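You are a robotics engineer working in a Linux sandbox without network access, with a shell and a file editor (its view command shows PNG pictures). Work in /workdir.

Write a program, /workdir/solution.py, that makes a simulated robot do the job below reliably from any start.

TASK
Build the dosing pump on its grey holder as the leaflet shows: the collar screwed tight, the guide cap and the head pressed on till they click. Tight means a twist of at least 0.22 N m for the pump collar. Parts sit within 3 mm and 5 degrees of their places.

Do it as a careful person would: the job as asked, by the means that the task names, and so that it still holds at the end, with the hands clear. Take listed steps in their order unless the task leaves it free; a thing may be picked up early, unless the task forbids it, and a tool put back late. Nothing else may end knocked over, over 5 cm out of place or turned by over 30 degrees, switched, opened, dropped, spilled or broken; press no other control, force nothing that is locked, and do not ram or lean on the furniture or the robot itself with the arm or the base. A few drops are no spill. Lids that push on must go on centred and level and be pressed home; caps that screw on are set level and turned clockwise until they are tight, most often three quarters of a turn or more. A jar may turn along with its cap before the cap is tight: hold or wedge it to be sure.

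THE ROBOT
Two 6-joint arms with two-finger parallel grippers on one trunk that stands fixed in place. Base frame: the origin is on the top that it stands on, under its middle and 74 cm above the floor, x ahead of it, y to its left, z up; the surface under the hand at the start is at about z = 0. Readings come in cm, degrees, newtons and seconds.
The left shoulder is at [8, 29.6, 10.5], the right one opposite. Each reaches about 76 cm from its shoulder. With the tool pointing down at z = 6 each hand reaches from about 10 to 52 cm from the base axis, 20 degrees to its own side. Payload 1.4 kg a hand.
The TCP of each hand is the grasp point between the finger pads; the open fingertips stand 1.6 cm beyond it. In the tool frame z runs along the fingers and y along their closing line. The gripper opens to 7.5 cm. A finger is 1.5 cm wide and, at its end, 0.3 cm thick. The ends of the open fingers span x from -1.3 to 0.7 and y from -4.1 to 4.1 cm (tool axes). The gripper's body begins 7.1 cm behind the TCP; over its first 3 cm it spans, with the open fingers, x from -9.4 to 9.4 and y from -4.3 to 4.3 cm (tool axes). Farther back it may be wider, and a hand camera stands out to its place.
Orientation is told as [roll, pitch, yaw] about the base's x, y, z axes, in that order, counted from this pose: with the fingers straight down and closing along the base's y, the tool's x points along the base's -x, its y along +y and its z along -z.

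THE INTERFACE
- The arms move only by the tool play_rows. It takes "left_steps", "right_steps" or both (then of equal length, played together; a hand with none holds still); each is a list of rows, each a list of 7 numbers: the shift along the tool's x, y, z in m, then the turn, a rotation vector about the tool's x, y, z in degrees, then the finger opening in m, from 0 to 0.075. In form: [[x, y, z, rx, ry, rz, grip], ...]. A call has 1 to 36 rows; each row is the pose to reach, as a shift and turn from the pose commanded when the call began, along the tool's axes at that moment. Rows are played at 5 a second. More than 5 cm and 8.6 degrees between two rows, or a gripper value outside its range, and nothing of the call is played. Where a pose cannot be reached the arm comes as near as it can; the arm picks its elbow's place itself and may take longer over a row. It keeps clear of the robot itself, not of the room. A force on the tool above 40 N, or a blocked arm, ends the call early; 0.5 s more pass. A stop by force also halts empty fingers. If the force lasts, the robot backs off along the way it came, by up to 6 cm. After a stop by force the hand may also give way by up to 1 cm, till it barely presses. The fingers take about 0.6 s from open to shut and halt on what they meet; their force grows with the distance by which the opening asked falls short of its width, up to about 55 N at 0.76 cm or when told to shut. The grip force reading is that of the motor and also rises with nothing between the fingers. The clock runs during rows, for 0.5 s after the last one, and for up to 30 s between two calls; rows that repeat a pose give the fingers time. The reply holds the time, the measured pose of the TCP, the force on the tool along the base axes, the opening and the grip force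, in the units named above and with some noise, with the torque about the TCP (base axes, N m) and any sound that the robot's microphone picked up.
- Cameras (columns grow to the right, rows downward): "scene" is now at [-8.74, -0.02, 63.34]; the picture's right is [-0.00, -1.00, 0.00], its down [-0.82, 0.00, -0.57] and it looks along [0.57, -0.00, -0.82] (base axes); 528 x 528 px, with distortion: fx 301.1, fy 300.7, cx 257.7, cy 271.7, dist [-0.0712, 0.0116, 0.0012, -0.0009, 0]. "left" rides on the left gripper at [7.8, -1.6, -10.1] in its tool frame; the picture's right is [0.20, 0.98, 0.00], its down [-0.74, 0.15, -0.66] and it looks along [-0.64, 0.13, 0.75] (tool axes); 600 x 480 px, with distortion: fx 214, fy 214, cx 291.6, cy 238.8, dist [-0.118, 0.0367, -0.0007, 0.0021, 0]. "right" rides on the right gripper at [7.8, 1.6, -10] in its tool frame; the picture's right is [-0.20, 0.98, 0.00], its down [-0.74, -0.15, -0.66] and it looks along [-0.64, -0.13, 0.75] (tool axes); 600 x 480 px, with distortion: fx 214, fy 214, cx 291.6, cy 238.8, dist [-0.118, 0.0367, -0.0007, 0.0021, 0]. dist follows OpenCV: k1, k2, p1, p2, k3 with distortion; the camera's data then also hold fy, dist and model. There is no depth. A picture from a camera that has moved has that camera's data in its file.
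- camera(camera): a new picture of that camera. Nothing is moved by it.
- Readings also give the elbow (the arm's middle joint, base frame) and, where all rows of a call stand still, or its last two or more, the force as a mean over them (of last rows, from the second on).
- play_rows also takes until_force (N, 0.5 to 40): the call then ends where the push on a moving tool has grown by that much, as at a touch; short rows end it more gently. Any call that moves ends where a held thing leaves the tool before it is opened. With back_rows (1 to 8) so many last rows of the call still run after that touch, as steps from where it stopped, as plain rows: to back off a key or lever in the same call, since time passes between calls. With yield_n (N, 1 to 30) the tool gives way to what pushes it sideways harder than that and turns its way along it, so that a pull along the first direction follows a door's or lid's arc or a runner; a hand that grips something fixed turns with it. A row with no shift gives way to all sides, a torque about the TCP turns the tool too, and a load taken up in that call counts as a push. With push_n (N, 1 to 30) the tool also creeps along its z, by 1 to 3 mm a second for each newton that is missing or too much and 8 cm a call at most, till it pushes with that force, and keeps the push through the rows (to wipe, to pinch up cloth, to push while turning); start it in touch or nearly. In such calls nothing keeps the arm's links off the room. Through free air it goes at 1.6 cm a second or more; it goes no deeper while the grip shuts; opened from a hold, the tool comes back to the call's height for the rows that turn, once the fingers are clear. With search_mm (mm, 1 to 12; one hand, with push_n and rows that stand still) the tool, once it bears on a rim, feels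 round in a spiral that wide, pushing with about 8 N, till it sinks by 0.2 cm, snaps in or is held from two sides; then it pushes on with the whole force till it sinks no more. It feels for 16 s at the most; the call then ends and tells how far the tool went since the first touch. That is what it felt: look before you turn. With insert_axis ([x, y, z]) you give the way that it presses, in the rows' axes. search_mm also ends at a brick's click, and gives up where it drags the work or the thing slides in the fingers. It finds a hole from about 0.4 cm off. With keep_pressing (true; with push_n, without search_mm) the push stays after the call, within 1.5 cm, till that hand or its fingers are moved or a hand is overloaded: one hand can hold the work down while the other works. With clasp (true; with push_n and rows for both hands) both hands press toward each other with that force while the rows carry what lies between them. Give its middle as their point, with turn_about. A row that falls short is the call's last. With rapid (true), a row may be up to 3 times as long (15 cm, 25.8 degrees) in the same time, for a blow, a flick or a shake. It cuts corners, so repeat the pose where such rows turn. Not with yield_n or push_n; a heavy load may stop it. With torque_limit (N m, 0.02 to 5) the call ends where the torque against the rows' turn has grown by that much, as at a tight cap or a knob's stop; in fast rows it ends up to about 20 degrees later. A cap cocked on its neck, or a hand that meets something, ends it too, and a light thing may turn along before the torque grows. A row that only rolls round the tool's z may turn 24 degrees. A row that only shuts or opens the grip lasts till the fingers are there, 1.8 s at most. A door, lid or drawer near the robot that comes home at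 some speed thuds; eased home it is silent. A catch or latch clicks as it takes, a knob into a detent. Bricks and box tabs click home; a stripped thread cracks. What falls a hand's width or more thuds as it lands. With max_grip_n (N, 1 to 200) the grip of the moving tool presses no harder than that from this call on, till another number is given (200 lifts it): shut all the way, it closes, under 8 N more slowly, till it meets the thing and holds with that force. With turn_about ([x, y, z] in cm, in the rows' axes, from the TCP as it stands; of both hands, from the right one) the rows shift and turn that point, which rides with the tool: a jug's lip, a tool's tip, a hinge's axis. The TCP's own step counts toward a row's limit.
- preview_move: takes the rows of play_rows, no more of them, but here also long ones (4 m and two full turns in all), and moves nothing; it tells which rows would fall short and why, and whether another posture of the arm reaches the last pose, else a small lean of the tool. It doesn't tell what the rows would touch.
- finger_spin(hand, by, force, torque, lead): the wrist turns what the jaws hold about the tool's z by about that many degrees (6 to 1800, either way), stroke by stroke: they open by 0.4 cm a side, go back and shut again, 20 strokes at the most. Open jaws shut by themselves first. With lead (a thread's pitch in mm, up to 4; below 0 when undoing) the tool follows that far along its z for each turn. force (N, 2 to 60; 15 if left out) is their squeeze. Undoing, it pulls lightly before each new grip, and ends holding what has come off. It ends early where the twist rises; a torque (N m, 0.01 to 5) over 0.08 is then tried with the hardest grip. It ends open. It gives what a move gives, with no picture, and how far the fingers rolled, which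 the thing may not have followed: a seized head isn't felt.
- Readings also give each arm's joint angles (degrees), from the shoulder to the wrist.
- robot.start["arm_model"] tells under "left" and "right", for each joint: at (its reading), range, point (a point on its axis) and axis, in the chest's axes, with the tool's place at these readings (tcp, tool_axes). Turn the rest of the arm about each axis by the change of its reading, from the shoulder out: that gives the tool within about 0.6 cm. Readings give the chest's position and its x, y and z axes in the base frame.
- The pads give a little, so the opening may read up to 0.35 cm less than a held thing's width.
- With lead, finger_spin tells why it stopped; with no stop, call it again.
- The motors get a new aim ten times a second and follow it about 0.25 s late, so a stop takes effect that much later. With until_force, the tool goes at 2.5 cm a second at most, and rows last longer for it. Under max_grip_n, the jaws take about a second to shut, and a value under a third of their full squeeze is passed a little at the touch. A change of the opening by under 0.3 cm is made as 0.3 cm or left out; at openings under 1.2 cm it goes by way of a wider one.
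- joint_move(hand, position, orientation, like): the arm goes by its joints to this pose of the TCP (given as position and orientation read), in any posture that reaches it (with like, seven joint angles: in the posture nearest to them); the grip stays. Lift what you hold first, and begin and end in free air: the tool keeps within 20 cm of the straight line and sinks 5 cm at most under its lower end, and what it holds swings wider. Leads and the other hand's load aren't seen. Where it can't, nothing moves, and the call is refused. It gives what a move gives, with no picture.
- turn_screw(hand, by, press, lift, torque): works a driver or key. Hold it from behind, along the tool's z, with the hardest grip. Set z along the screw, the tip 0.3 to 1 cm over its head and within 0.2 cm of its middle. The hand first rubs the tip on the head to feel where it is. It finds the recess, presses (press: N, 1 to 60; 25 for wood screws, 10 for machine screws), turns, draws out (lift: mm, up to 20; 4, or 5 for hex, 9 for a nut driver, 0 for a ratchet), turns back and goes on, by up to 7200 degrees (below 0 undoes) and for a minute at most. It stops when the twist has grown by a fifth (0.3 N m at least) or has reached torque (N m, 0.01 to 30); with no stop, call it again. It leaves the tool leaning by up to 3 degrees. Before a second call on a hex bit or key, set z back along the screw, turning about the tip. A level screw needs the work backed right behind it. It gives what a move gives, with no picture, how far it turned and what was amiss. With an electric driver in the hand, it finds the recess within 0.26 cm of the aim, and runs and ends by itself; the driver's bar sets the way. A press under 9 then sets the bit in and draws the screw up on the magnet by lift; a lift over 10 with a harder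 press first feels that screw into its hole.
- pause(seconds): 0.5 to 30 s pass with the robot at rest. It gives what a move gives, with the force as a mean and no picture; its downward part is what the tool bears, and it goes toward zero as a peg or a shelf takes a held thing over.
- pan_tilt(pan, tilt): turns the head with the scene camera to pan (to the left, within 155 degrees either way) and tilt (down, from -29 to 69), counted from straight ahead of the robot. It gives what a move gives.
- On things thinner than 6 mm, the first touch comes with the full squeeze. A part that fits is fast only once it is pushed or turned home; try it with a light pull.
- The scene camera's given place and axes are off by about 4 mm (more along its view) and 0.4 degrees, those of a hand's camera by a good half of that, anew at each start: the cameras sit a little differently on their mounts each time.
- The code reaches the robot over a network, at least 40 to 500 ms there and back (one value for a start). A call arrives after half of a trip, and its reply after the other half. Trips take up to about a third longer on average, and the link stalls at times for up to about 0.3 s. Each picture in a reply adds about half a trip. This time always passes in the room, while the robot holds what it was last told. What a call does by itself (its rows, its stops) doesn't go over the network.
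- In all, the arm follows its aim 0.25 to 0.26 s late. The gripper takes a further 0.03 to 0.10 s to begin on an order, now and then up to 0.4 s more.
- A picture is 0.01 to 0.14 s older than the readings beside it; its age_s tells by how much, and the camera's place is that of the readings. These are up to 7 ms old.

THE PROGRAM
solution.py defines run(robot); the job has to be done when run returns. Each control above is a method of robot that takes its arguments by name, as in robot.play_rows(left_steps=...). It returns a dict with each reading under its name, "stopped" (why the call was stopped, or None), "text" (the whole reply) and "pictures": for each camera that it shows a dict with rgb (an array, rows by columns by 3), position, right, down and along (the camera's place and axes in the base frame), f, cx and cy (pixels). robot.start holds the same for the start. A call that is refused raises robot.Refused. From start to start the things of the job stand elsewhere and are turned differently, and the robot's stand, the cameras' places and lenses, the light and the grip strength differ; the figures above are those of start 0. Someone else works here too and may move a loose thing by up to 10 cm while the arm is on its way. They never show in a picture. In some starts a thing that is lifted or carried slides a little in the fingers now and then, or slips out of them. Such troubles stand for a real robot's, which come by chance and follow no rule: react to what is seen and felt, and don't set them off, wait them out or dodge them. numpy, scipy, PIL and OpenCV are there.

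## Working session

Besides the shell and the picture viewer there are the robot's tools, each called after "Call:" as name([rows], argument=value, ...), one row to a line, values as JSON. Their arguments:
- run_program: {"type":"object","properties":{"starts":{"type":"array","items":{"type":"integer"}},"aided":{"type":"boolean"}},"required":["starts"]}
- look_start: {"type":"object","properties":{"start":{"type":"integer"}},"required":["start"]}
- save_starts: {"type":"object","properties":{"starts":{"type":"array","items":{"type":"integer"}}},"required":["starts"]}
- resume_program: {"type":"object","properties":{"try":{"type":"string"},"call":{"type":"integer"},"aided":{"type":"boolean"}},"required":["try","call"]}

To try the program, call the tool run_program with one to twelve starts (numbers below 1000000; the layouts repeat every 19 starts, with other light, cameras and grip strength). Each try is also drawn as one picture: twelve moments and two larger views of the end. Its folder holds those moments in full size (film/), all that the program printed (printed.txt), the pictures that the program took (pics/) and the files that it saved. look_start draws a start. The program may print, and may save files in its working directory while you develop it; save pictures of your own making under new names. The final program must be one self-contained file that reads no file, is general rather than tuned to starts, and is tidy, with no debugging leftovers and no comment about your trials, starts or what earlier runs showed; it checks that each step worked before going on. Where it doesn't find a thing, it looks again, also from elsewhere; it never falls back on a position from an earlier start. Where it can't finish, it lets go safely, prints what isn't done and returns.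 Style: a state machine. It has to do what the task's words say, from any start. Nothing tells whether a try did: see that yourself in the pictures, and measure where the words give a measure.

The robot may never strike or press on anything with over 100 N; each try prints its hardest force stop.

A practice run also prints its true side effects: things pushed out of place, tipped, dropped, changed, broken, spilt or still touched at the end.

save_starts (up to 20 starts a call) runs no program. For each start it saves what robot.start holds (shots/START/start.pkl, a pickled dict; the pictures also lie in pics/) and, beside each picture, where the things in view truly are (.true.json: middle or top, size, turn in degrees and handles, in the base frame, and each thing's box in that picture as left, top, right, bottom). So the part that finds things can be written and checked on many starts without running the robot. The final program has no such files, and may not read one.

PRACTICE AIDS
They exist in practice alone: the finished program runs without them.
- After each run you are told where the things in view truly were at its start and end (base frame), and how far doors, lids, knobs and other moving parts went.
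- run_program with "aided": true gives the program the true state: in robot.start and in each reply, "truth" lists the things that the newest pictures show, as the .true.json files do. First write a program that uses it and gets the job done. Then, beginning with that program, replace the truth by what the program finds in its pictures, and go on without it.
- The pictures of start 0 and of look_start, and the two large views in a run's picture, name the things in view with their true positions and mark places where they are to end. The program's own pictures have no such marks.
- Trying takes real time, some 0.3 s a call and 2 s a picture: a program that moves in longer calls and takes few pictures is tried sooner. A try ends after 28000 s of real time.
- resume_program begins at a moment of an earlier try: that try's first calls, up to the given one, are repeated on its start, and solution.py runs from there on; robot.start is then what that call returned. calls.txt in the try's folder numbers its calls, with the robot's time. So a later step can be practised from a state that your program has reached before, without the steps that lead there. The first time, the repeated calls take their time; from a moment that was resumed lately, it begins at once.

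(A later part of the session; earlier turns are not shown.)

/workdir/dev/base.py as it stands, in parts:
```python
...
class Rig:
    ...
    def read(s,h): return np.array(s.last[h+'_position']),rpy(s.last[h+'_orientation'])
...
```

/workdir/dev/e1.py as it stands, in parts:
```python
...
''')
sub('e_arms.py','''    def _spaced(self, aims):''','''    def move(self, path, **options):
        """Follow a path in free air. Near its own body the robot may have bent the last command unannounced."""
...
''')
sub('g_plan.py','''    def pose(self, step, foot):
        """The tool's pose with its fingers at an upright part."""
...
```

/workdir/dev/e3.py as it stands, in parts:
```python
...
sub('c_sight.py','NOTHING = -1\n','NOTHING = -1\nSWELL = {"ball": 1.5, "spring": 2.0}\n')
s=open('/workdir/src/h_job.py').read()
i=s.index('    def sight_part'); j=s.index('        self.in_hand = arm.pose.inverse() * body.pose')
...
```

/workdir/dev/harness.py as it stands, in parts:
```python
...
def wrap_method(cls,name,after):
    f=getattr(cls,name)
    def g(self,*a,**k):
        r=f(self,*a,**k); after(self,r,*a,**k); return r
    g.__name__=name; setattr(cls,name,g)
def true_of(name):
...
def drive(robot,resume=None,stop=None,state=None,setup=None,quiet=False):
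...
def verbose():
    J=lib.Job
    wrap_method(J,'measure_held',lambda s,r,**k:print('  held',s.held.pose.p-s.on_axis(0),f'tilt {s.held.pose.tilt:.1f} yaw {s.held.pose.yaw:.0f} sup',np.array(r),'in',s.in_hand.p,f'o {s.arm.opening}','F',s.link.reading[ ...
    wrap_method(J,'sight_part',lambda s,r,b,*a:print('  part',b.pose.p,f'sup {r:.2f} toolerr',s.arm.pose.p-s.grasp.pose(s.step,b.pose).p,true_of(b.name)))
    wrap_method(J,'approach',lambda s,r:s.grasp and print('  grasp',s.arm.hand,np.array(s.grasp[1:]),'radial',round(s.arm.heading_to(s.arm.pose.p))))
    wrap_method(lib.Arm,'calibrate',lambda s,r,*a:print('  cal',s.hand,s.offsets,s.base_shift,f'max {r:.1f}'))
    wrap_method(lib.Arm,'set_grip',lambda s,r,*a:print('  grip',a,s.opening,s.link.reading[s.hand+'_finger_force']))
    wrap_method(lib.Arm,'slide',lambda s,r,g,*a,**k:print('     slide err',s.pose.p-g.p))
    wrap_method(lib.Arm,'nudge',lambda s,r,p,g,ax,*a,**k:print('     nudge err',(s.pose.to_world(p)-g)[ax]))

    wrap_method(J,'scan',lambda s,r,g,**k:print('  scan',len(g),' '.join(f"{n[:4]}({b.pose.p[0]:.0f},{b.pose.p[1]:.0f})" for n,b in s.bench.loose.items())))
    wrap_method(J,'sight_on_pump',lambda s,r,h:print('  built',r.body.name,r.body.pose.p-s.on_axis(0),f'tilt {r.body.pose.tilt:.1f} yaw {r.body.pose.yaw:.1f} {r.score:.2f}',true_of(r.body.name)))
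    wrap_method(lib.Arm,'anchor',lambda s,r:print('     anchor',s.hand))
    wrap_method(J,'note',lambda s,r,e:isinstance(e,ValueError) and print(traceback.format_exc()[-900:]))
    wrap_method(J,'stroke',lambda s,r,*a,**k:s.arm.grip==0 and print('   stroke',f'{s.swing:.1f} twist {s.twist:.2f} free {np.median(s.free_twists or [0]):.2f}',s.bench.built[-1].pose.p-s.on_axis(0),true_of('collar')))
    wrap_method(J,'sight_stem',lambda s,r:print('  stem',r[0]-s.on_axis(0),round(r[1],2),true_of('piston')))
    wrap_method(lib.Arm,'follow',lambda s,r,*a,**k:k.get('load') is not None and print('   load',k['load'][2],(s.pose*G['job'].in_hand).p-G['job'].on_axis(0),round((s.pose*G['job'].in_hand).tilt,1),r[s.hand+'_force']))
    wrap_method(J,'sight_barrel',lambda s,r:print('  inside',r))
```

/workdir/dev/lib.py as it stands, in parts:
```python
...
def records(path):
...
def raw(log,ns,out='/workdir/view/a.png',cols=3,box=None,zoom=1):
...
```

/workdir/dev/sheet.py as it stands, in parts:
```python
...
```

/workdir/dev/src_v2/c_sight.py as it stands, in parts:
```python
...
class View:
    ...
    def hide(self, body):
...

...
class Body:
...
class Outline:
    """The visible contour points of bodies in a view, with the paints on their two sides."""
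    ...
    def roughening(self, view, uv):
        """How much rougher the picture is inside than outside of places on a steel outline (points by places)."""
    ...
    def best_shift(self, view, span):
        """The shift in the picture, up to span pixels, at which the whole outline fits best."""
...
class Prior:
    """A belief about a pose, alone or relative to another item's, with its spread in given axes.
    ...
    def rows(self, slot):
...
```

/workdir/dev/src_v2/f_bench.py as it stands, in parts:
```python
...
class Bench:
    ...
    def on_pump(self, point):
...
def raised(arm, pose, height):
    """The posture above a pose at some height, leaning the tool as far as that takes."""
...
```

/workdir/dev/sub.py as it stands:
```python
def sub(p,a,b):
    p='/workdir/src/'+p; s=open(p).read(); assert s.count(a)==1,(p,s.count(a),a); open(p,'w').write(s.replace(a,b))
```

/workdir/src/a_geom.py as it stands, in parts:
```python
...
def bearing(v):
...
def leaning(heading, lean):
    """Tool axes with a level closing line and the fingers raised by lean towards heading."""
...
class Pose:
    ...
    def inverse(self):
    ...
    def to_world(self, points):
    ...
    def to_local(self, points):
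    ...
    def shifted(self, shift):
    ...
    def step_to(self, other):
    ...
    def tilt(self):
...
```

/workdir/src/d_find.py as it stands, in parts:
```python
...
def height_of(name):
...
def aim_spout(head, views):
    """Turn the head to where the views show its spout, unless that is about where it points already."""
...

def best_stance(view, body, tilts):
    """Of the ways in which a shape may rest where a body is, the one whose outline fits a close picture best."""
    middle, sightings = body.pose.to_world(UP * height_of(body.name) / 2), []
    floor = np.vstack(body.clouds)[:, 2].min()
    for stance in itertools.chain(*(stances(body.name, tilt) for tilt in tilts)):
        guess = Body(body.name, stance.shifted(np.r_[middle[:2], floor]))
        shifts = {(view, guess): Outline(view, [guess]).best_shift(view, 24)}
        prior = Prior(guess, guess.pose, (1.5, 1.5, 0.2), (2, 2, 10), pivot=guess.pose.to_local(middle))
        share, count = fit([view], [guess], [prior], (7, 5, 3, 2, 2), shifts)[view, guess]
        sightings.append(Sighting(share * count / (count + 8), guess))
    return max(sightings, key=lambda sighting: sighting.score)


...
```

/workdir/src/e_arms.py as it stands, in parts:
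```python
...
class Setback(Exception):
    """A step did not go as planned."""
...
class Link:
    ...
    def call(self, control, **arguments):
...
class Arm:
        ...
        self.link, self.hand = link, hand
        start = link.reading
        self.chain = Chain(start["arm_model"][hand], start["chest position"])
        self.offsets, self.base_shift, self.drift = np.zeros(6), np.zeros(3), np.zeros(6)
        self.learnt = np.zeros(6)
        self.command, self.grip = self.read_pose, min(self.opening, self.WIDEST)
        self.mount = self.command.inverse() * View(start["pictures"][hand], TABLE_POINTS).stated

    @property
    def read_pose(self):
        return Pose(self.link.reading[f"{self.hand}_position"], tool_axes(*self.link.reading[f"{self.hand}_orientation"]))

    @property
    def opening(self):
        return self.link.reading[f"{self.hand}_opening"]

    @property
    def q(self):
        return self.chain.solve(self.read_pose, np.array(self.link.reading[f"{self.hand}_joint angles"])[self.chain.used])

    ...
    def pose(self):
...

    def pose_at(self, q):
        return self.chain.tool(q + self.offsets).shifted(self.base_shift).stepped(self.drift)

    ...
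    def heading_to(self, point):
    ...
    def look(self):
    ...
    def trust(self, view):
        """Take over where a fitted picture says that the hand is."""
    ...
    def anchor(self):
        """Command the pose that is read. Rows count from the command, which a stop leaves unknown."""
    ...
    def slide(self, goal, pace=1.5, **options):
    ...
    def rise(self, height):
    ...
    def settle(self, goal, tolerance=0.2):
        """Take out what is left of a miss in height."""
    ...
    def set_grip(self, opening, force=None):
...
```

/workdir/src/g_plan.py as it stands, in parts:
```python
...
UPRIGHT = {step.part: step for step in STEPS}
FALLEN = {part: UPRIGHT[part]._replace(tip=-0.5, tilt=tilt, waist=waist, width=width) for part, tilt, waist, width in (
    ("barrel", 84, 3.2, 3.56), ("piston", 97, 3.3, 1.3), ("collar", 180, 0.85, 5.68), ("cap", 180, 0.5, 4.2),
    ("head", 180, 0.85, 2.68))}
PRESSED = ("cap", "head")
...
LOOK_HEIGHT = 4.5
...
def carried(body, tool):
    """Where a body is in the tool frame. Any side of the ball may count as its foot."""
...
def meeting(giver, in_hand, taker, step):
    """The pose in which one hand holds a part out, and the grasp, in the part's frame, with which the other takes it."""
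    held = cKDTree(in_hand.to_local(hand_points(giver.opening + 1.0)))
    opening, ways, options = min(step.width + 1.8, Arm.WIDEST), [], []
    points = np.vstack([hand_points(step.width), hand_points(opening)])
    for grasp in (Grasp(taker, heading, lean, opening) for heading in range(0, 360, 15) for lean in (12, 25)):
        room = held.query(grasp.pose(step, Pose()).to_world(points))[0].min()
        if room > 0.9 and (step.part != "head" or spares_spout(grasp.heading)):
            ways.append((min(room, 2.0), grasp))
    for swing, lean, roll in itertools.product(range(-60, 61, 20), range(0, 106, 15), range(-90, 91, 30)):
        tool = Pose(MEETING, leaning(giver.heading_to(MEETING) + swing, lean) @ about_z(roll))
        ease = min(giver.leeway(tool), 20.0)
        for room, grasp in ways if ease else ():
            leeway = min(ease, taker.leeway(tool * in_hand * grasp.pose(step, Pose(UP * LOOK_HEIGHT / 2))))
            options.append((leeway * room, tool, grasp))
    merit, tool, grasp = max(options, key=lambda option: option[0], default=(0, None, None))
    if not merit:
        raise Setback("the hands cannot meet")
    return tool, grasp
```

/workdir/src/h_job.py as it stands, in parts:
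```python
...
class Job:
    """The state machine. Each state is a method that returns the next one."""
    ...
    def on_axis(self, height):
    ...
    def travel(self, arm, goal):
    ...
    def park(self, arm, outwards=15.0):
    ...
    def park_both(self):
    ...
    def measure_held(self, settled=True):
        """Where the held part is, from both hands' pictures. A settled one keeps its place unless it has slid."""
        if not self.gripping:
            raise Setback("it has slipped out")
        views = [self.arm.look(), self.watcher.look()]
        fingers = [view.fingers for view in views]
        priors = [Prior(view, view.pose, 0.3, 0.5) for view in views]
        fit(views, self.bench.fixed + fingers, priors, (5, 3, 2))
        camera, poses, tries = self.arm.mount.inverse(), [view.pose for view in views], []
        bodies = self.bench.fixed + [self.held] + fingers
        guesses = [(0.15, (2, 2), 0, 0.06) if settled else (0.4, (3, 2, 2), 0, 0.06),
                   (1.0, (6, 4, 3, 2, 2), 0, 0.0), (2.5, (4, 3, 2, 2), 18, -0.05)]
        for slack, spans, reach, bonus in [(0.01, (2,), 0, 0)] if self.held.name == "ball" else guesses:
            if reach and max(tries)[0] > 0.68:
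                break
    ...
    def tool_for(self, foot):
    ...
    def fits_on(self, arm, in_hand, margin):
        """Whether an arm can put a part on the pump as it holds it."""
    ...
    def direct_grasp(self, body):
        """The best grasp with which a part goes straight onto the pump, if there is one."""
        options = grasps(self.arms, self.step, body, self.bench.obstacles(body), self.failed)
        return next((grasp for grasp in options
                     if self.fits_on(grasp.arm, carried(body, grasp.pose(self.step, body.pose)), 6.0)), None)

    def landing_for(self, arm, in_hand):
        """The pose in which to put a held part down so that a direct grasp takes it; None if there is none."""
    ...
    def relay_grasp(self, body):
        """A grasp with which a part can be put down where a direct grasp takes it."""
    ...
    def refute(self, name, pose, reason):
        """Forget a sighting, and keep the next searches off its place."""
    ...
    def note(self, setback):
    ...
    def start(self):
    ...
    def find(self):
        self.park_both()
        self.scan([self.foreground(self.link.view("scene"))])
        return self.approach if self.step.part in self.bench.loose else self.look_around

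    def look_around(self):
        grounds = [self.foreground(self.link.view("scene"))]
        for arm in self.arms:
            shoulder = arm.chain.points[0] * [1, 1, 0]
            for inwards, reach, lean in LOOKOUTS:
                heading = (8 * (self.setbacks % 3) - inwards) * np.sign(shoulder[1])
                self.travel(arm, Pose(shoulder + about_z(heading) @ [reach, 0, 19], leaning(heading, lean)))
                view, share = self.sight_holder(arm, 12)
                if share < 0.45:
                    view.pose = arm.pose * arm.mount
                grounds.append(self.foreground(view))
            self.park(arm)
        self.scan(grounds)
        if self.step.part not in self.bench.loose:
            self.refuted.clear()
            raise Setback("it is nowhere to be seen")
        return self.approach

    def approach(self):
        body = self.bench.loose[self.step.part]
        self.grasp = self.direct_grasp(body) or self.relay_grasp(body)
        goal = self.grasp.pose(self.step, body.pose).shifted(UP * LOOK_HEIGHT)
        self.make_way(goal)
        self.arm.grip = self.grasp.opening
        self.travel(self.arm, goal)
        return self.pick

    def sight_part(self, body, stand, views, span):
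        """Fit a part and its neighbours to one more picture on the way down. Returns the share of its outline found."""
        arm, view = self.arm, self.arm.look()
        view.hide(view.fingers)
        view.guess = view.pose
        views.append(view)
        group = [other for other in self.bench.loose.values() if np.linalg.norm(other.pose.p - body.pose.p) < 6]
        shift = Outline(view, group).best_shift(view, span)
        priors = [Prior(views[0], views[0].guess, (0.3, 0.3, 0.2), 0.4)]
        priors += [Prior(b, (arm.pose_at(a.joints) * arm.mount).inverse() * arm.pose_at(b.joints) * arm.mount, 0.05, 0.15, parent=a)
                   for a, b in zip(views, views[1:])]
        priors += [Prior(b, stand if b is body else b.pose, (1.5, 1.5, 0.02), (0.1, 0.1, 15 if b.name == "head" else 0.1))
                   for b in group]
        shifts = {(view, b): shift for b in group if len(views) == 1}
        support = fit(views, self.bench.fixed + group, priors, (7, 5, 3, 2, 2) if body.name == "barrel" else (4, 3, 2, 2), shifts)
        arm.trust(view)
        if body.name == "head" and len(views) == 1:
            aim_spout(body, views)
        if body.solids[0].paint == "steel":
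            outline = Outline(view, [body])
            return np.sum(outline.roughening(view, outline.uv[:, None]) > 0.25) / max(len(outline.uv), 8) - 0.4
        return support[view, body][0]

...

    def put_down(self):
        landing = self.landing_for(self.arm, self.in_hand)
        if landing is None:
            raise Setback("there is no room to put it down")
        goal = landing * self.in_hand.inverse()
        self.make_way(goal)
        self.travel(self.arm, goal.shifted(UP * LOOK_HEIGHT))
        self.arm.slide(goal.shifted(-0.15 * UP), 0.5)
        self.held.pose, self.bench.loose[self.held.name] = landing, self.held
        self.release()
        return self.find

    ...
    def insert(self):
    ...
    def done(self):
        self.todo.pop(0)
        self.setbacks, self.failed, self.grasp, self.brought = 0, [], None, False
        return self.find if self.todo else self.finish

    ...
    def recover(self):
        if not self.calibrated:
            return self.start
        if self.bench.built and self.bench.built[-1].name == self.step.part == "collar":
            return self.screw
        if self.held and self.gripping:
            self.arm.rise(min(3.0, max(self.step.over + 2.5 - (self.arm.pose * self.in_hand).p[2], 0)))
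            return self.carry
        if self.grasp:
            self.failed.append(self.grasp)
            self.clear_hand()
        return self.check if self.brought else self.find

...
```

```bash
cd /workdir/dev; cat > /tmp/x.py <<'E'
from sub import sub
sub('g_plan.py','for heading in range(0, 360, 15) for lean in (12, 25))','for heading in range(0, 360, 30) for lean in (15, 28, 40))')
sub('g_plan.py','ways.append((min(room, 2.0), grasp))','ways.append((min(room, 2.0) - grasp.lean / 100, grasp))')
sub('g_plan.py','range(-60, 61, 20), range(0, 106, 15), range(-90, 91, 30)','range(-50, 51, 25), range(10, 111, 20), range(-90, 91, 30)')
sub('h_job.py','''    @property
    def gripping(self):
        return self.arm.grip == 0 and -0.45 < self.arm.opening - self.step.width < 0.3
''','''    @property
    def gripping(self):
        return self.arm.holds(self.step.width)
''')
sub('e_arms.py','''    def pose_at(self, q):''','''    def holds(self, width):
        return self.grip == 0 and -0.45 < self.opening - width < 0.3

    def pose_at(self, q):''')
sub('h_job.py','''        return self.approach if self.step.part in self.bench.loose else self.look_around
''','''        return self.approach if self.step.part in self.bench.loose and not self.dropped else self.look_around
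''')
sub('h_job.py','''            self.refuted.clear()
            raise Setback("it is nowhere to be seen")
        return self.approach

    def approach(self):
        body = self.bench.loose[self.step.part]
        self.grasp = self.direct_grasp(body) or self.relay_grasp(body)
''','''            self.refuted.clear()
            self.dropped = self.step.part in FALLEN
            raise Setback("it is nowhere to be seen")
        return self.inspect if self.dropped else self.approach

    def inspect(self):
        """See from nearby which way up a dropped part has come to rest."""
        body = self.bench.loose[self.step.part]
        middle = body.pose.to_world(UP * height_of(body.name) / 2)
        arm = min(self.arms, key=lambda arm: abs(np.linalg.norm(middle - arm.chain.points[0]) - 30))
        self.travel(arm, arm.pose_at(raised(arm, Pose(middle, leaning(arm.heading_to(middle), 20)), 11.5)))
        view = arm.look()
        view.hide(view.fingers)
        share, seen = best_stance(view, body, (0, FALLEN[body.name].tilt))
        if share < 0.45:
            raise self.refute(body.name, Pose(middle), "it is not where it was seen")
        self.bench.loose[body.name] = seen
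        return self.approach

    def approach(self):
        body = self.bench.loose[self.step.part]
        self.todo[0] = (FALLEN if body.pose.tilt > 60 else UPRIGHT)[body.name]
        self.grasp = self.direct_grasp(body) or self.relay_grasp(body)
''')
sub('h_job.py','''        return next((grasp for grasp in options
                     if self.fits_on(grasp.arm, carried(body, grasp.pose(self.step, body.pose)), 6.0)), None)
''','''        return next((grasp for grasp in options if self.step.tilt
                     or self.fits_on(grasp.arm, carried(body, grasp.pose(self.step, body.pose)), 6.0)), None)
''')
sub('h_job.py','''        """The best grasp with which a part goes straight onto the pump, if there is one."""''','''        """The best grasp with which a part goes straight onto the pump, or a fallen one to the other hand."""''')
s=open('/workdir/src/h_job.py').read()
a,b=s.index('    def sight_part('),s.index('    def put_down(')
s=s[:a]+'''    def sight_part(self, arm, belief, views, span, behind=()):
        """Fit a part and its neighbours to one more picture on the way to it. Returns the share of its outline found."""
        body, view = belief.item, arm.look()
        view.hide(view.fingers)
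        view.guess = view.pose
        views.append(view)
        near = [other for other in self.bench.loose.values()
                if other is not body and np.linalg.norm(other.pose.p - body.pose.p) < 6]
        priors = [belief, Prior(views[0], views[0].guess, (0.3, 0.3, 0.2), 0.4)] + [standing(other) for other in near]
        for a, b in zip(views, views[1:]):
            move = (arm.pose_at(a.joints) * arm.mount).inverse() * arm.pose_at(b.joints) * arm.mount
            priors.append(Prior(b, move, 0.05, 0.15, parent=a))
        group, shifts = [body, *near, *behind], None
        if len(views) == 1:
            shift = Outline(view, group).best_shift(view, span)
            shifts = {(view, each): shift for each in group}
        spans = (7, 5, 3, 2, 2) if body.name == "barrel" or self.step.tilt else (4, 3, 2, 2)
        support = fit(views, self.bench.fixed + group, priors, spans, shifts)
        arm.trust(view)
        if body.name == "head" and len(views) == 1:
            aim_spout(body, views)
        if body.solids[0].paint == "steel":
            outline = Outline(view, [body])
            return np.sum(outline.roughening(view, outline.uv[:, None]) > 0.25) / max(len(outline.uv), 8) - 0.4
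        return support[view, body][0]

    def pick(self):
        arm, step, body = self.arm, self.step, self.bench.loose[self.step.part]
        belief = standing(body, askew=self.dropped or self.failed and body.name == "gasket")
        stand, views, stuck = body.pose, [], self.bench.on_pump(body.pose.p)
        for height in (2.0, 0.7, 0.0):
            share = self.sight_part(arm, belief, views, 6 if stuck else 24)
            moved = np.linalg.norm(stand.step_to(body.pose) * [1, 1, 1, 5, 5, 5]) > 1.8
            if share < (0.5 if moved else 0.3):
                raise self.refute(body.name, stand, "it is not where it was seen")
            if moved:
                self.note("it is not quite where it was seen")
                return self.approach
            if step is UPRIGHT["barrel"] and not height:
                arm.set_grip(step.width + 0.8)  # narrower than the flange just below
            goal = self.grasp.pose(step, body.pose).shifted(UP * height)
            arm.slide(goal, 0.8)
        arm.settle(goal, 0.4 if step.aside else 0.2)
        self.sight_part(arm, belief, views, 4)
        self.in_hand = carried(body, arm.pose)
        self.in_hand.p[1] += self.grasp.aside - self.in_hand.to_world(UP * (step.waist or step.tip))[1]
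        arm.set_grip(0, step.squeeze)
        if not self.gripping:
            raise Setback("the fingers have not got it")
        self.held, self.brought = self.bench.loose.pop(body.name), stuck
        if stuck and body.name in PRESSED and body.pose.p[2] < step.rest + 1:
            return self.press
        arm.rise(step.over + 2 - body.pose.p[2] if stuck else LOOK_HEIGHT)
        return self.carry

    def hand_over(self):
        """Hold a fallen part out to the other hand, which takes it the right way up."""
        giver, taker, step = self.arm, self.watcher, UPRIGHT[self.step.part]
        tool, grasp = meeting(giver, self.in_hand, taker, step)
        taker.set_grip(grasp.opening)
        self.park(taker)
        self.travel(giver, tool)
        body, views, behind = Body(step.part, giver.pose * self.in_hand), [], [giver.look().fingers]
        belief = Prior(body, body.pose, 1.0, (4, 4, 4 if step.part == "head" else 0.1), body.pose.R)
        self.travel(taker, body.pose * grasp.pose(step, Pose(UP * LOOK_HEIGHT)))
        for gap in (2.0, 0.7, 0.0):
            if self.sight_part(taker, belief, views, 24, behind) < 0.4:
                raise Setback("the other hand does not find it")
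            taker.slide(body.pose * grasp.pose(step, Pose(UP * gap)), 0.8)
        in_hand = carried(body, taker.pose)
        in_hand.p[1] -= in_hand.to_world(UP * step.tip)[1]
        taker.set_grip(0, step.squeeze)
        if not taker.holds(step.width):
            raise Setback("the other hand has not got it")
        giver.set_grip(self.grasp.opening)
        self.todo[0], self.grasp, self.in_hand, self.dropped = step, grasp, in_hand, False
        giver.slide(giver.pose * Pose(-5 * UP))
        self.park(giver)
        return self.carry

'''+s[b:]
open('/workdir/src/h_job.py','w').write(s)
sub('h_job.py','''        landing = self.landing_for(self.arm, self.in_hand)
''','''        landing = self.held.pose if self.step.tilt else self.landing_for(self.arm, self.in_hand)
''')
sub('h_job.py','''            raise Setback("it has slipped out")
        if not self.fits_on(''','''            raise Setback("it has slipped out")
        if self.step.tilt:
            return self.hand_over
        if not self.fits_on(''')
sub('h_job.py','''        self.setbacks, self.failed, self.grasp, self.brought = 0, [], None, False
''','''        self.setbacks, self.failed, self.grasp, self.brought, self.dropped = 0, [], None, False, False
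''')
sub('h_job.py','''        if self.grasp:
            self.failed.append(self.grasp)
''','''        if self.grasp:
            self.dropped |= bool(self.held) and self.step.part in FALLEN
            self.failed.append(self.grasp)
''')
sub('d_find.py','''def best_stance(''','''def standing(body, askew=False):
    """The belief that a body rests about where it was seen; if it may be askew, also at another height and tilt."""
    middle, turning = UP * height_of(body.name) / 2, 15 if body.name == "head" or askew and body.pose.tilt > 60 else 0.1
    if askew:
        return Prior(body, body.pose, (1.5, 1.5, 0.3), (10, 10, turning), pivot=middle)
    return Prior(body, body.pose, (1.5, 1.5, 0.02), (0.1, 0.1, turning))


def best_stance(''')
sub('d_find.py','''        prior = Prior(guess, guess.pose, (1.5, 1.5, 0.2), (2, 2, 10), pivot=guess.pose.to_local(middle))
        share, count = fit([view], [guess], [prior], (7, 5, 3, 2, 2), shifts)[view, guess]
''','''        share, count = fit([view], [guess], [standing(guess, askew=True)], (7, 5, 3, 2, 2), shifts)[view, guess]
''')
E
PYTHONPATH=. python /tmp/x.py; python t42.py
python - <<'E'
s=open('/workdir/dev/harness.py').read()
s=s.replace("""lambda s,r,b,*a:print('  part',b.pose.p,f'sup {r:.2f} toolerr',s.arm.pose.p-s.grasp.pose(s.step,b.pose).p,true_of(b.name)))""","""lambda s,r,arm,b,*a:print('  part',b.item.pose.p,f't{b.item.pose.tilt:.0f} sup {r:.2f} toolerr',s.arm.pose.p-s.grasp.pose(s.step,b.item.pose).p,true_of(b.item.name)))
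    wrap_method(J,'inspect',lambda s,r:(lambda b:print('  stance',b.pose.to_world(UP*height_of(b.name)/2),f't{b.pose.tilt:.0f} y{bearing(b.pose.R[:,2]):.0f}',true_of(b.name)))(s.bench.loose[s.step.part]))""")
open('/workdir/dev/harness.py','w').write(s)
E
grep -n "part" rep.py | cut -c1-200
```

```text
    [3.  2.5 2.4 2.8 2.4 2.6 3.1 2.6 2.4 2.8 2.4 2.5]
barrel 0 right [ 0. 22.  6.] axis [0.1  0.98 0.19] qa [ 67.   2.  81.  54. 120. -32.] qb [ 15. -10. 111.  34.  26.  87.] (0, 15) room 2.0 15.3 16s
    [0.5 0.3 0.2 0.1 0.1 0.3 0.3 0.3 0.1 0.1 0.2 0.3]
barrel 100 left [-80.  22.   6.] axis [-0.94  0.14  0.3 ] qa [33. -3. 89. 49. 55. 57.] qb [ 86. -14. 138. -53. 152. -66.] (180, 40) room 1.5 9.4 1s
    [0.5 0.3 0.2 0.1 0.1 0.3 0.3 0.3 0.1 0.1 0.2 0.3]
barrel 200 right [20. 22.  6.] axis [-0.81  0.58 -0.  ] qa [ 60. -27. 144. -29. 124.  89.] qb [ 39. -44. 151. -20.  51. -92.] (180, 40) room 1.5 10.0 1s
    [1.6 1.5 1.5 1.6 1.5 1.5 1.7 1.5 1.5 1.6 1.5 1.5]
piston 0 right [ 0. 22.  4.] axis [-0.38  0.93  0.  ] qa [ 63. -25. 143. -29. 102. -91.] qb [ 28. -35. 148. -26.  33. -92.] (180, 15) room 0.8 16.0 15s
    [0.9 0.4 0.7 1.4 0.4 0.3 0.5 0.3 0.4 1.4 0.7 0.4]
piston 100 left [-80.  22.   4.] axis [-0.99 -0.04  0.17] qa [33. -3. 89. 49. 55. 57.] qb [ 82. -15. 142. -54. 147. -65.] (180, 28) room 0.7 9.1 7s
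    [0.9 0.4 0.7 1.4 0.4 0.3 0.5 0.3 0.4 1.4 0.7 0.4]
piston 200 right [20. 22.  4.] axis [-0.66  0.75 -0.  ] qa [ 60. -27. 144. -29. 124.  89.] qb [ 36. -38. 149. -24.  46. -92.] (180, 28) room 0.7 9.8 7s
collar 0 right [27. 22.  8.] axis [-0.14  0.99 -0.  ] qa [ 28. -12. 134. -34.  42.  89.] qb [ 25. -19. 147. -61.  39.  40.] (90, 15) room 1.5 14.6 7s
cap 0 right [27. 22.  6.] axis [0.33 0.93 0.14] qa [ 42. -16. 153. -69.  82.  62.] qb [22. -3. 97. 48. 33. 83.] (240, 28) room 1.7 14.1 7s
head 0 right [27. 22.  5.] axis [ 0.29  0.96 -0.  ] qa [ 41. -25. 143. -29.  79.  89.] qb [ 19.  -6. 107.  37.  27.  93.] (210, 28) room 0.8 14.8 2s
2:"""compact per-part report of runs"""
4:    rows=collections.OrderedDict(); part=state=None
7:        if m: state,part=m.group(2),m.group(3); r=rows.setdefault(part,dict(n=m.group(1),sup=[],held=[],x=[])); continue
8:        if l.startswith('  part'): r['sup'].append(re.search(r'sup (\S+)',l).group(1)[2:])
13:        elif l.startswith('  built'): r['x'].append(re.sub(r'\s+',' ',re.sub(r'true \[.*?\]|yaw \S+|tilt |\[|\]','',l.split(part)[1])).strip())
19:    for part,r in rows.items():
20:        if not r['held'] and not r['x'] or len(sys.argv)>2 and part not in sys.argv[2:]: continue
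22:        print(f" {r['n']:>3} {part[:4]} {min(r['sup'] or ['-'])} o{h[0][3]} {len(h)}x {h[0][2]}>{e[2]} d{(e[0][0]**2+e[0][1]**2)**.5:.2f} z{e[0][2]:.2f} t{e[1]} T{e[4] and '/'.join(e[4])}" if h els
```

```bash
cd /workdir/dev; cat >> scatter.py <<'E'

def rescue(robot,run,n,names):
    """practice only: rights the named fallen parts and puts them down again"""
    names=list(names); lib.PATIENCE=3
    def begin(job):
        name=names.pop(0); job.todo=[UPRIGHT[name]]+[s for s in STEPS if s.part!=name]; job.dropped=True; job.setbacks=0; job.failed=[]; job.grasp=job.held=None; job.brought=False; job.bench.loose.pop(name,None)
    carry=lib.Job.carry
    def carry_(job):
        if job.step.tilt or not job.gripping: return carry(job)
        job.put_down(); print('RIGHTED',job.step.part,true_of(job.step.part))
        return nxt(job)
    def nxt(job):
        if not names: job.park_both(); return None
        begin(job); return job.find
    carry_.__name__='carry'; lib.Job.carry=carry_
    gu=lib.Job.give_up
    lib.Job.give_up=lambda job:(gu(job),nxt(job))[1]
    drive(robot,resume=(run,n),state='find',setup=begin,quiet=True)
E
cat > ../solution.py <<'E'
import sys
sys.path.insert(0,'/workdir/dev')
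from scatter import *
def run(robot):
    verbose(); rescue(robot,'036_start66',181,['collar','barrel','piston'])
E
```

```text
(no output)
```

Call:
resume_program(try="036_start66", call=181, aided=true)

```text
start 66: the program ran to its end; ended at 853 s after 157 calls; force stops 0; side effects: none; picture: runs/037_start66/film.png
truly, at the start (base frame, cm): gasket middle [38.7, 12.5, 1.9], turned -90.0 degrees; pump barrel middle [21.6, 13.2, 4.2], turned -176.0 degrees; valve ball middle [44.1, -5.4, 0.8], turned 142.0 degrees; ball cage middle [43.0, 4.5, 0.9], turned -42.0 degrees; pump spring middle [40.3, -29.9, 1.5], turned -4.0 degrees; piston middle [40.3, -22.3, 3.8], turned -175.0 degrees; pump collar middle [24.1, -16.9, 1.1], turned -51.0 degrees; guide cap middle [21.4, -2.4, 1.0], turned -19.0 degrees; pump head middle [37.9, -6.7, 1.5], turned 66.0 degrees; green screw cap middle [30.5, 36.0, 1.8], turned -90.0 degrees; blue dish soap bottle middle [41.0, 35.0, 6.9], turned -83.0 degrees; blue nozzle middle [27.5, 42.0, 0.9], turned -90.0 degrees; yellow nozzle middle [28.5, 48.0, 0.9], turned -90.0 degrees; green dust cover middle [27.5, 55.0, 1.3], turned -90.0 degrees; leaflet middle [62.7, 5.8, 13.3], turned -89.0 degrees; leaflet middle [61.9, 59.0, 13.3], turned -90.0 degrees
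truly, at the end (base frame, cm): gasket middle [39.0, 11.8, 1.9], turned -89.0 degrees; pump barrel middle [21.3, 14.0, 4.2], turned 107.0 degrees; valve ball middle [52.4, 0.9, 0.8], turned 66.0 degrees; ball cage middle [43.9, 4.7, 0.9], turned -41.0 degrees; pump spring middle [40.5, -29.8, 1.5], turned -5.0 degrees; piston middle [30.3, -19.4, 3.8], turned -100.0 degrees; pump collar middle [31.0, 24.2, 1.1], turned 63.0 degrees; guide cap middle [32.7, -0.3, 8.2], turned -100.0 degrees; pump head middle [33.8, -5.7, 2.2], turned 45.0 degrees; green screw cap middle [30.5, 36.0, 1.8], turned -90.0 degrees; blue nozzle middle [27.5, 42.0, 0.9], turned -90.0 degrees; blue dish soap bottle middle [41.0, 35.0, 6.9], turned -83.0 degrees; yellow nozzle middle [28.5, 48.0, 0.9], turned -90.0 degrees
RIGHTED collar true [31.0, 24.2, 1.1] tilt 0 z [0.0, 2.1]
RIGHTED barrel true [21.3, 14.0, 4.2] tilt 0 z [0.0, 8.4]
RIGHTED piston true [30.3, -19.4, 3.8] tilt 0 z [0.0, 7.6]
END
carry_piston
```

```bash
cd /workdir/runs; grep -v "slide err\|anchor" 037_start66/out.txt | cut -c1-170 | head -70; cd ../dev; ls ../runs/037_start66/fits | grep hand_over
```

```text
== 181 t=373.9 cpu=1/103 find_collar
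  scan 1 gask(38,12) cage(44,5) spri(40,-30)
== 182 t=373.9 cpu=4/139 look_around_collar
  scan 9 gask(38,12) cage(44,5) spri(40,-30) coll(20,-16) head(40,34) ball(49,-1) pist(49,5) barr(29,-5)
== 201 t=416.1 cpu=52/253 inspect_collar
  stance [ 19.66 -15.62   0.84] t180 y61 true [20.4, -15.5, 1.1] tilt 180 z [0.0, 2.1]
== 203 t=450.0 cpu=52/253 approach_collar
  grasp right [46.44 12.    7.5   0.    0.  ] radial 46
== 204 t=452.8 cpu=52/253 pick_collar
  part [ 19.77 -15.65   1.89] t179 sup 0.93 toolerr [-0.01  0.14  4.58] true [20.4, -15.5, 1.1] tilt 180 z [0.0, 2.1]
  part [ 19.74 -15.67   1.95] t179 sup 0.97 toolerr [0.15 0.06 1.97] true [20.4, -15.5, 1.1] tilt 180 z [0.0, 2.1]
  part [ 19.75 -15.65   1.96] t179 sup 0.91 toolerr [0.16 0.07 0.79] true [20.4, -15.5, 1.1] tilt 180 z [0.0, 2.1]
  part [ 19.78 -15.64   1.96] t179 sup 0.95 toolerr [0.1  0.02 0.03] true [20.4, -15.5, 1.1] tilt 180 z [0.0, 2.1]
  grip (0, 25) 5.59 20.3
== 213 t=467.3 cpu=54/253 carry_collar
== 213 t=467.3 cpu=54/253 hand_over_collar
  grip (7.4799999999999995,) 7.47 0.0
  part [30.34  0.2  27.9 ] t77 sup 0.84 toolerr [-0.64 -1.12 -1.42] true [31.4, 1.2, 28.2] tilt 77 z [24.2, 32.2]
  part [30.33  0.22 27.93] t77 sup 0.83 toolerr [-0.65 -1.15 -1.48] true [31.4, 1.2, 28.1] tilt 77 z [24.1, 32.2]
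  part [30.34  0.21 27.9 ] t77 sup 0.45 toolerr [-0.66 -1.16 -1.47] true [31.4, 1.1, 28.1] tilt 77 z [24.1, 32.1]
  grip (0, 25) 5.58 21.4
  grip (7.5,) 7.49 0.1
== 228 t=512.9 cpu=65/253 carry_collar
  grip (7.4799999999999995,) 7.47 0.0
RIGHTED collar true [31.0, 24.2, 1.1] tilt 0 z [0.0, 2.1]
== 232 t=524.9 cpu=66/253 find_barrel
  scan 1 gask(38,12) cage(44,5) spri(40,-30) head(40,34) ball(49,-1) pist(49,5) coll(30,24)
== 234 t=528.0 cpu=68/253 look_around_barrel
  scan 9 gask(38,12) cage(44,5) spri(40,-30) head(32,-8) ball(49,-1) pist(49,5) coll(30,24) barr(32,-19)
== 254 t=569.3 cpu=223/334 inspect_barrel
  stance [ 32.44 -14.93   2.  ] t84 y99 true [33.2, -14.9, 2.2] tilt 84 z [-1.6, 5.9]
== 256 t=602.6 cpu=225/334 approach_barrel
  grasp right [98.92 22.    5.76  0.    0.  ] radial 27
== 257 t=609.7 cpu=225/334 pick_barrel
  part [ 33.23 -19.05   1.64] t84 sup 0.79 toolerr [ 0.1  -0.11  4.55] true [33.2, -14.9, 2.2] tilt 84 z [-1.6, 5.9]
  part [ 33.21 -19.11   1.69] t84 sup 0.82 toolerr [ 0.01 -0.    2.03] true [33.2, -14.9, 2.2] tilt 84 z [-1.6, 5.9]
  part [ 33.21 -19.14   1.71] t84 sup 0.87 toolerr [ 0.03 -0.02  0.79] true [33.2, -14.9, 2.2] tilt 84 z [-1.6, 5.9]
  part [ 33.2  -19.15   1.72] t84 sup 0.88 toolerr [ 0.05 -0.04 -0.06] true [33.2, -14.9, 2.2] tilt 84 z [-1.6, 5.9]
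  grip (0, 25) 3.5 22.1
== 266 t=624.9 cpu=227/334 carry_barrel
== 266 t=624.9 cpu=227/334 hand_over_barrel
  grip (5.32,) 5.26 0.0
  part [30.21 -2.76 26.6 ] t78 sup 0.54 toolerr [-0.78  0.18 -0.31] true [31.1, 1.6, 27.5] tilt 79 z [23.7, 31.4]
  part [30.21 -2.81 26.59] t78 sup 0.49 toolerr [-0.79  0.24 -0.22] true [31.1, 1.6, 27.6] tilt 79 z [23.8, 31.5]
  part [30.19 -2.77 26.62] t78 sup 0.42 toolerr [-0.8   0.21 -0.2 ] true [31.0, 1.6, 27.7] tilt 79 z [23.8, 31.5]
  grip (0, 25) 3.5 21.7
  grip (5.76,) 5.8 0.0
== 281 t=676.9 cpu=249/334 carry_barrel
  grip (5.32,) 5.3 0.1
RIGHTED barrel true [21.3, 14.0, 4.2] tilt 0 z [0.0, 8.4]
== 285 t=690.2 cpu=249/334 find_piston
  scan 1 gask(38,12) cage(44,5) spri(40,-30) head(31,-8) ball(49,-1) coll(30,24) barr(21,14)
== 287 t=694.2 cpu=253/334 look_around_piston
  scan 9 gask(38,12) cage(44,5) spri(40,-30) head(31,-8) ball(49,-1) coll(30,24) barr(21,14) pist(49,5)
== 306 t=737.6 cpu=514/424 inspect_piston
  stance [48.82  2.89  1.23] t91 y103 true [49.5, 2.7, 1.2] tilt 97 z [-1.4, 3.7]
== 308 t=771.9 cpu=516/424 approach_piston
  grasp left [-76.74  22.     3.5    0.     0.  ] radial -32
== 309 t=777.5 cpu=516/424 pick_piston
  part [49.68 -0.94  1.56] t93 sup 0.81 toolerr [-0.03  0.    4.17] true [49.5, 2.7, 1.2] tilt 97 z [-1.4, 3.7]
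  part [49.71 -1.    1.58] t94 sup 0.71 toolerr [-0.1   0.08  1.56] true [49.5, 2.7, 1.2] tilt 97 z [-1.4, 3.7]
  part [49.7  -0.95  1.61] t94 sup 0.77 toolerr [-0.04 -0.06  0.64] true [49.5, 2.7, 1.2] tilt 97 z [-1.4, 3.7]
  part [49.72 -1.01  1.6 ] t95 sup 0.70 toolerr [-0.12  0.16 -0.17] true [49.5, 2.7, 1.2] tilt 97 z [-1.4, 3.7]
  grip (0, 25) 1.29 17.2
== 319 t=792.9 cpu=517/424 carry_piston
== 319 t=792.9 cpu=517/424 hand_over_piston
  grip (3.1,) 3.09 0.0
  part [33.82 -0.94 26.2 ] t80 sup 0.78 toolerr [-0.63  0.7  -0.28] true [30.5, -0.8, 26.8] tilt 81 z [24.3, 29.3]
  part [34.12 -0.84 25.99] t80 sup 0.61 toolerr [-0.95  0.53 -0.06] true [30.5, -0.8, 26.8] tilt 81 z [24.3, 29.3]
  part [33.97 -0.85 26.06] t80 sup 0.84 toolerr [-0.82  0.58 -0.15] true [30.5, -0.8, 26.8] tilt 81 z [24.3, 29.3]
0218_hand_over_collar_7.jpg
0221_hand_over_collar_8.jpg
0223_hand_over_collar_9.jpg
0271_hand_over_barrel_39.jpg
0274_hand_over_barrel_40.jpg
0276_hand_over_barrel_41.jpg
0324_hand_over_piston_71.jpg
0326_hand_over_piston_72.jpg
0328_hand_over_piston_73.jpg
```

```bash
cd /workdir/dev; python - <<'E'
from lib import *
log={n:(name,k,r) for n,name,k,r in records('/workdir/runs/037_start66/log.pkl')}
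raw(log,[218,271,324,223,276,328],cols=3,box=(100,60,500,420))
E
```

```text
(no output)
```

View /workdir/view/a.png

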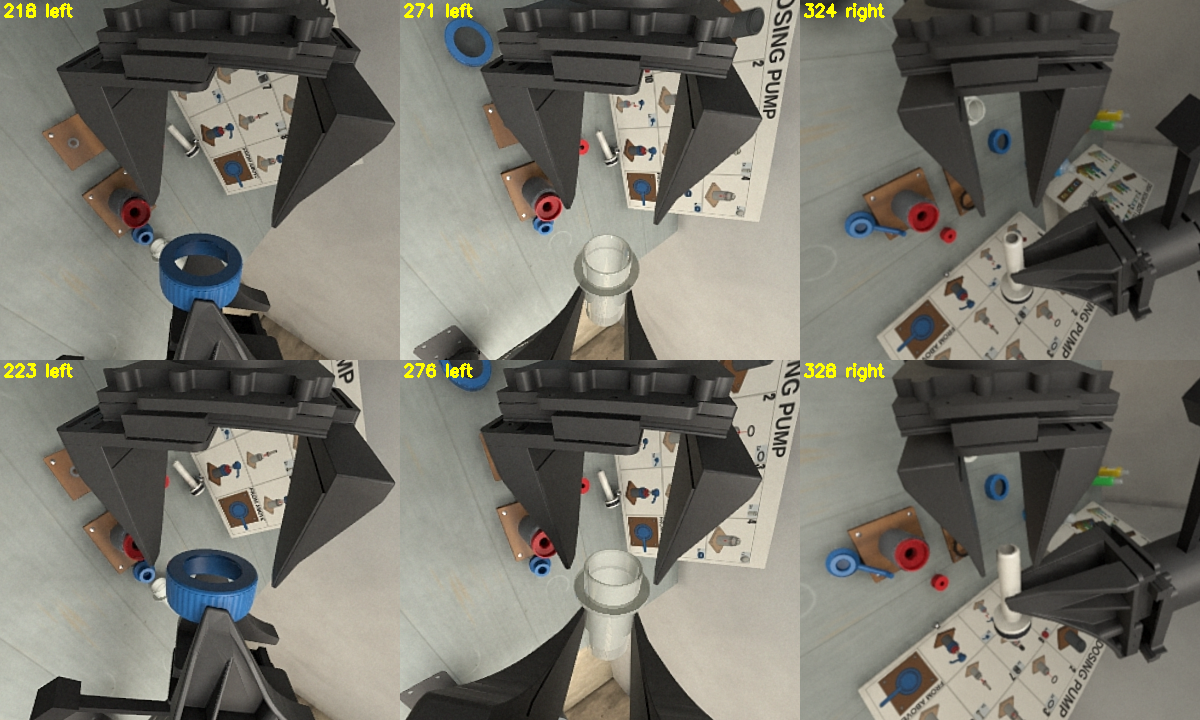

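```bash
cd /workdir/dev; cat > /tmp/x.py <<'E'
from sub import sub
sub('h_job.py','views, 24, behind) < 0.4:','views, 24, behind) < 0.3:')
E
PYTHONPATH=. python /tmp/x.py; cat >> scatter.py <<'E'

def butter(robot,names,seed=0):
    """practice only: the whole job, with the named parts let fall once on their way"""
    names=set(names); rng=np.random.default_rng(seed); lib.PATIENCE=4; carry=lib.Job.carry
    def carry_(job):
        if job.step.part not in names or job.step.tilt or not job.gripping or not job.fits_on(job.arm,job.in_hand,2.5): return carry(job)
        names.discard(job.step.part); a=job.arm; call=job.link.call; job.brought=True
        def cut(control,**kw):
            if control=='play_rows':
                n=len(kw[a.hand+'_steps']); k=int(rng.integers(2,max(3,n-5))); rows=kw[a.hand+'_steps'][:k+2]
                for r in rows[k:]: r[6]=job.grasp.opening/100
                kw[a.hand+'_steps']=rows
            return call(control,**kw)
        job.link.call=cut
        try: job.travel(a,job.tool_for(job.on_axis(job.step.over+2.5)))
        except Setback as e: pass
        del job.link.call; a.command=a.read_pose; a.anchor(); a.rise(2); a.set_grip(0); job.link.view('scene')
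        raise Setback(f'LET FALL {true_of(job.step.part)}')
    carry_.__name__='carry'; lib.Job.carry=carry_
    drive(robot,quiet=True)
E
cat > ../solution.py <<'E'
import sys
sys.path.insert(0,'/workdir/dev')
from scatter import *
def run(robot):
    verbose(); butter(robot,['gasket','barrel','piston','collar','cap','head'],seed=int(abs(robot.start['left_position'][0])*100))
E
```

```text
(no output)
```

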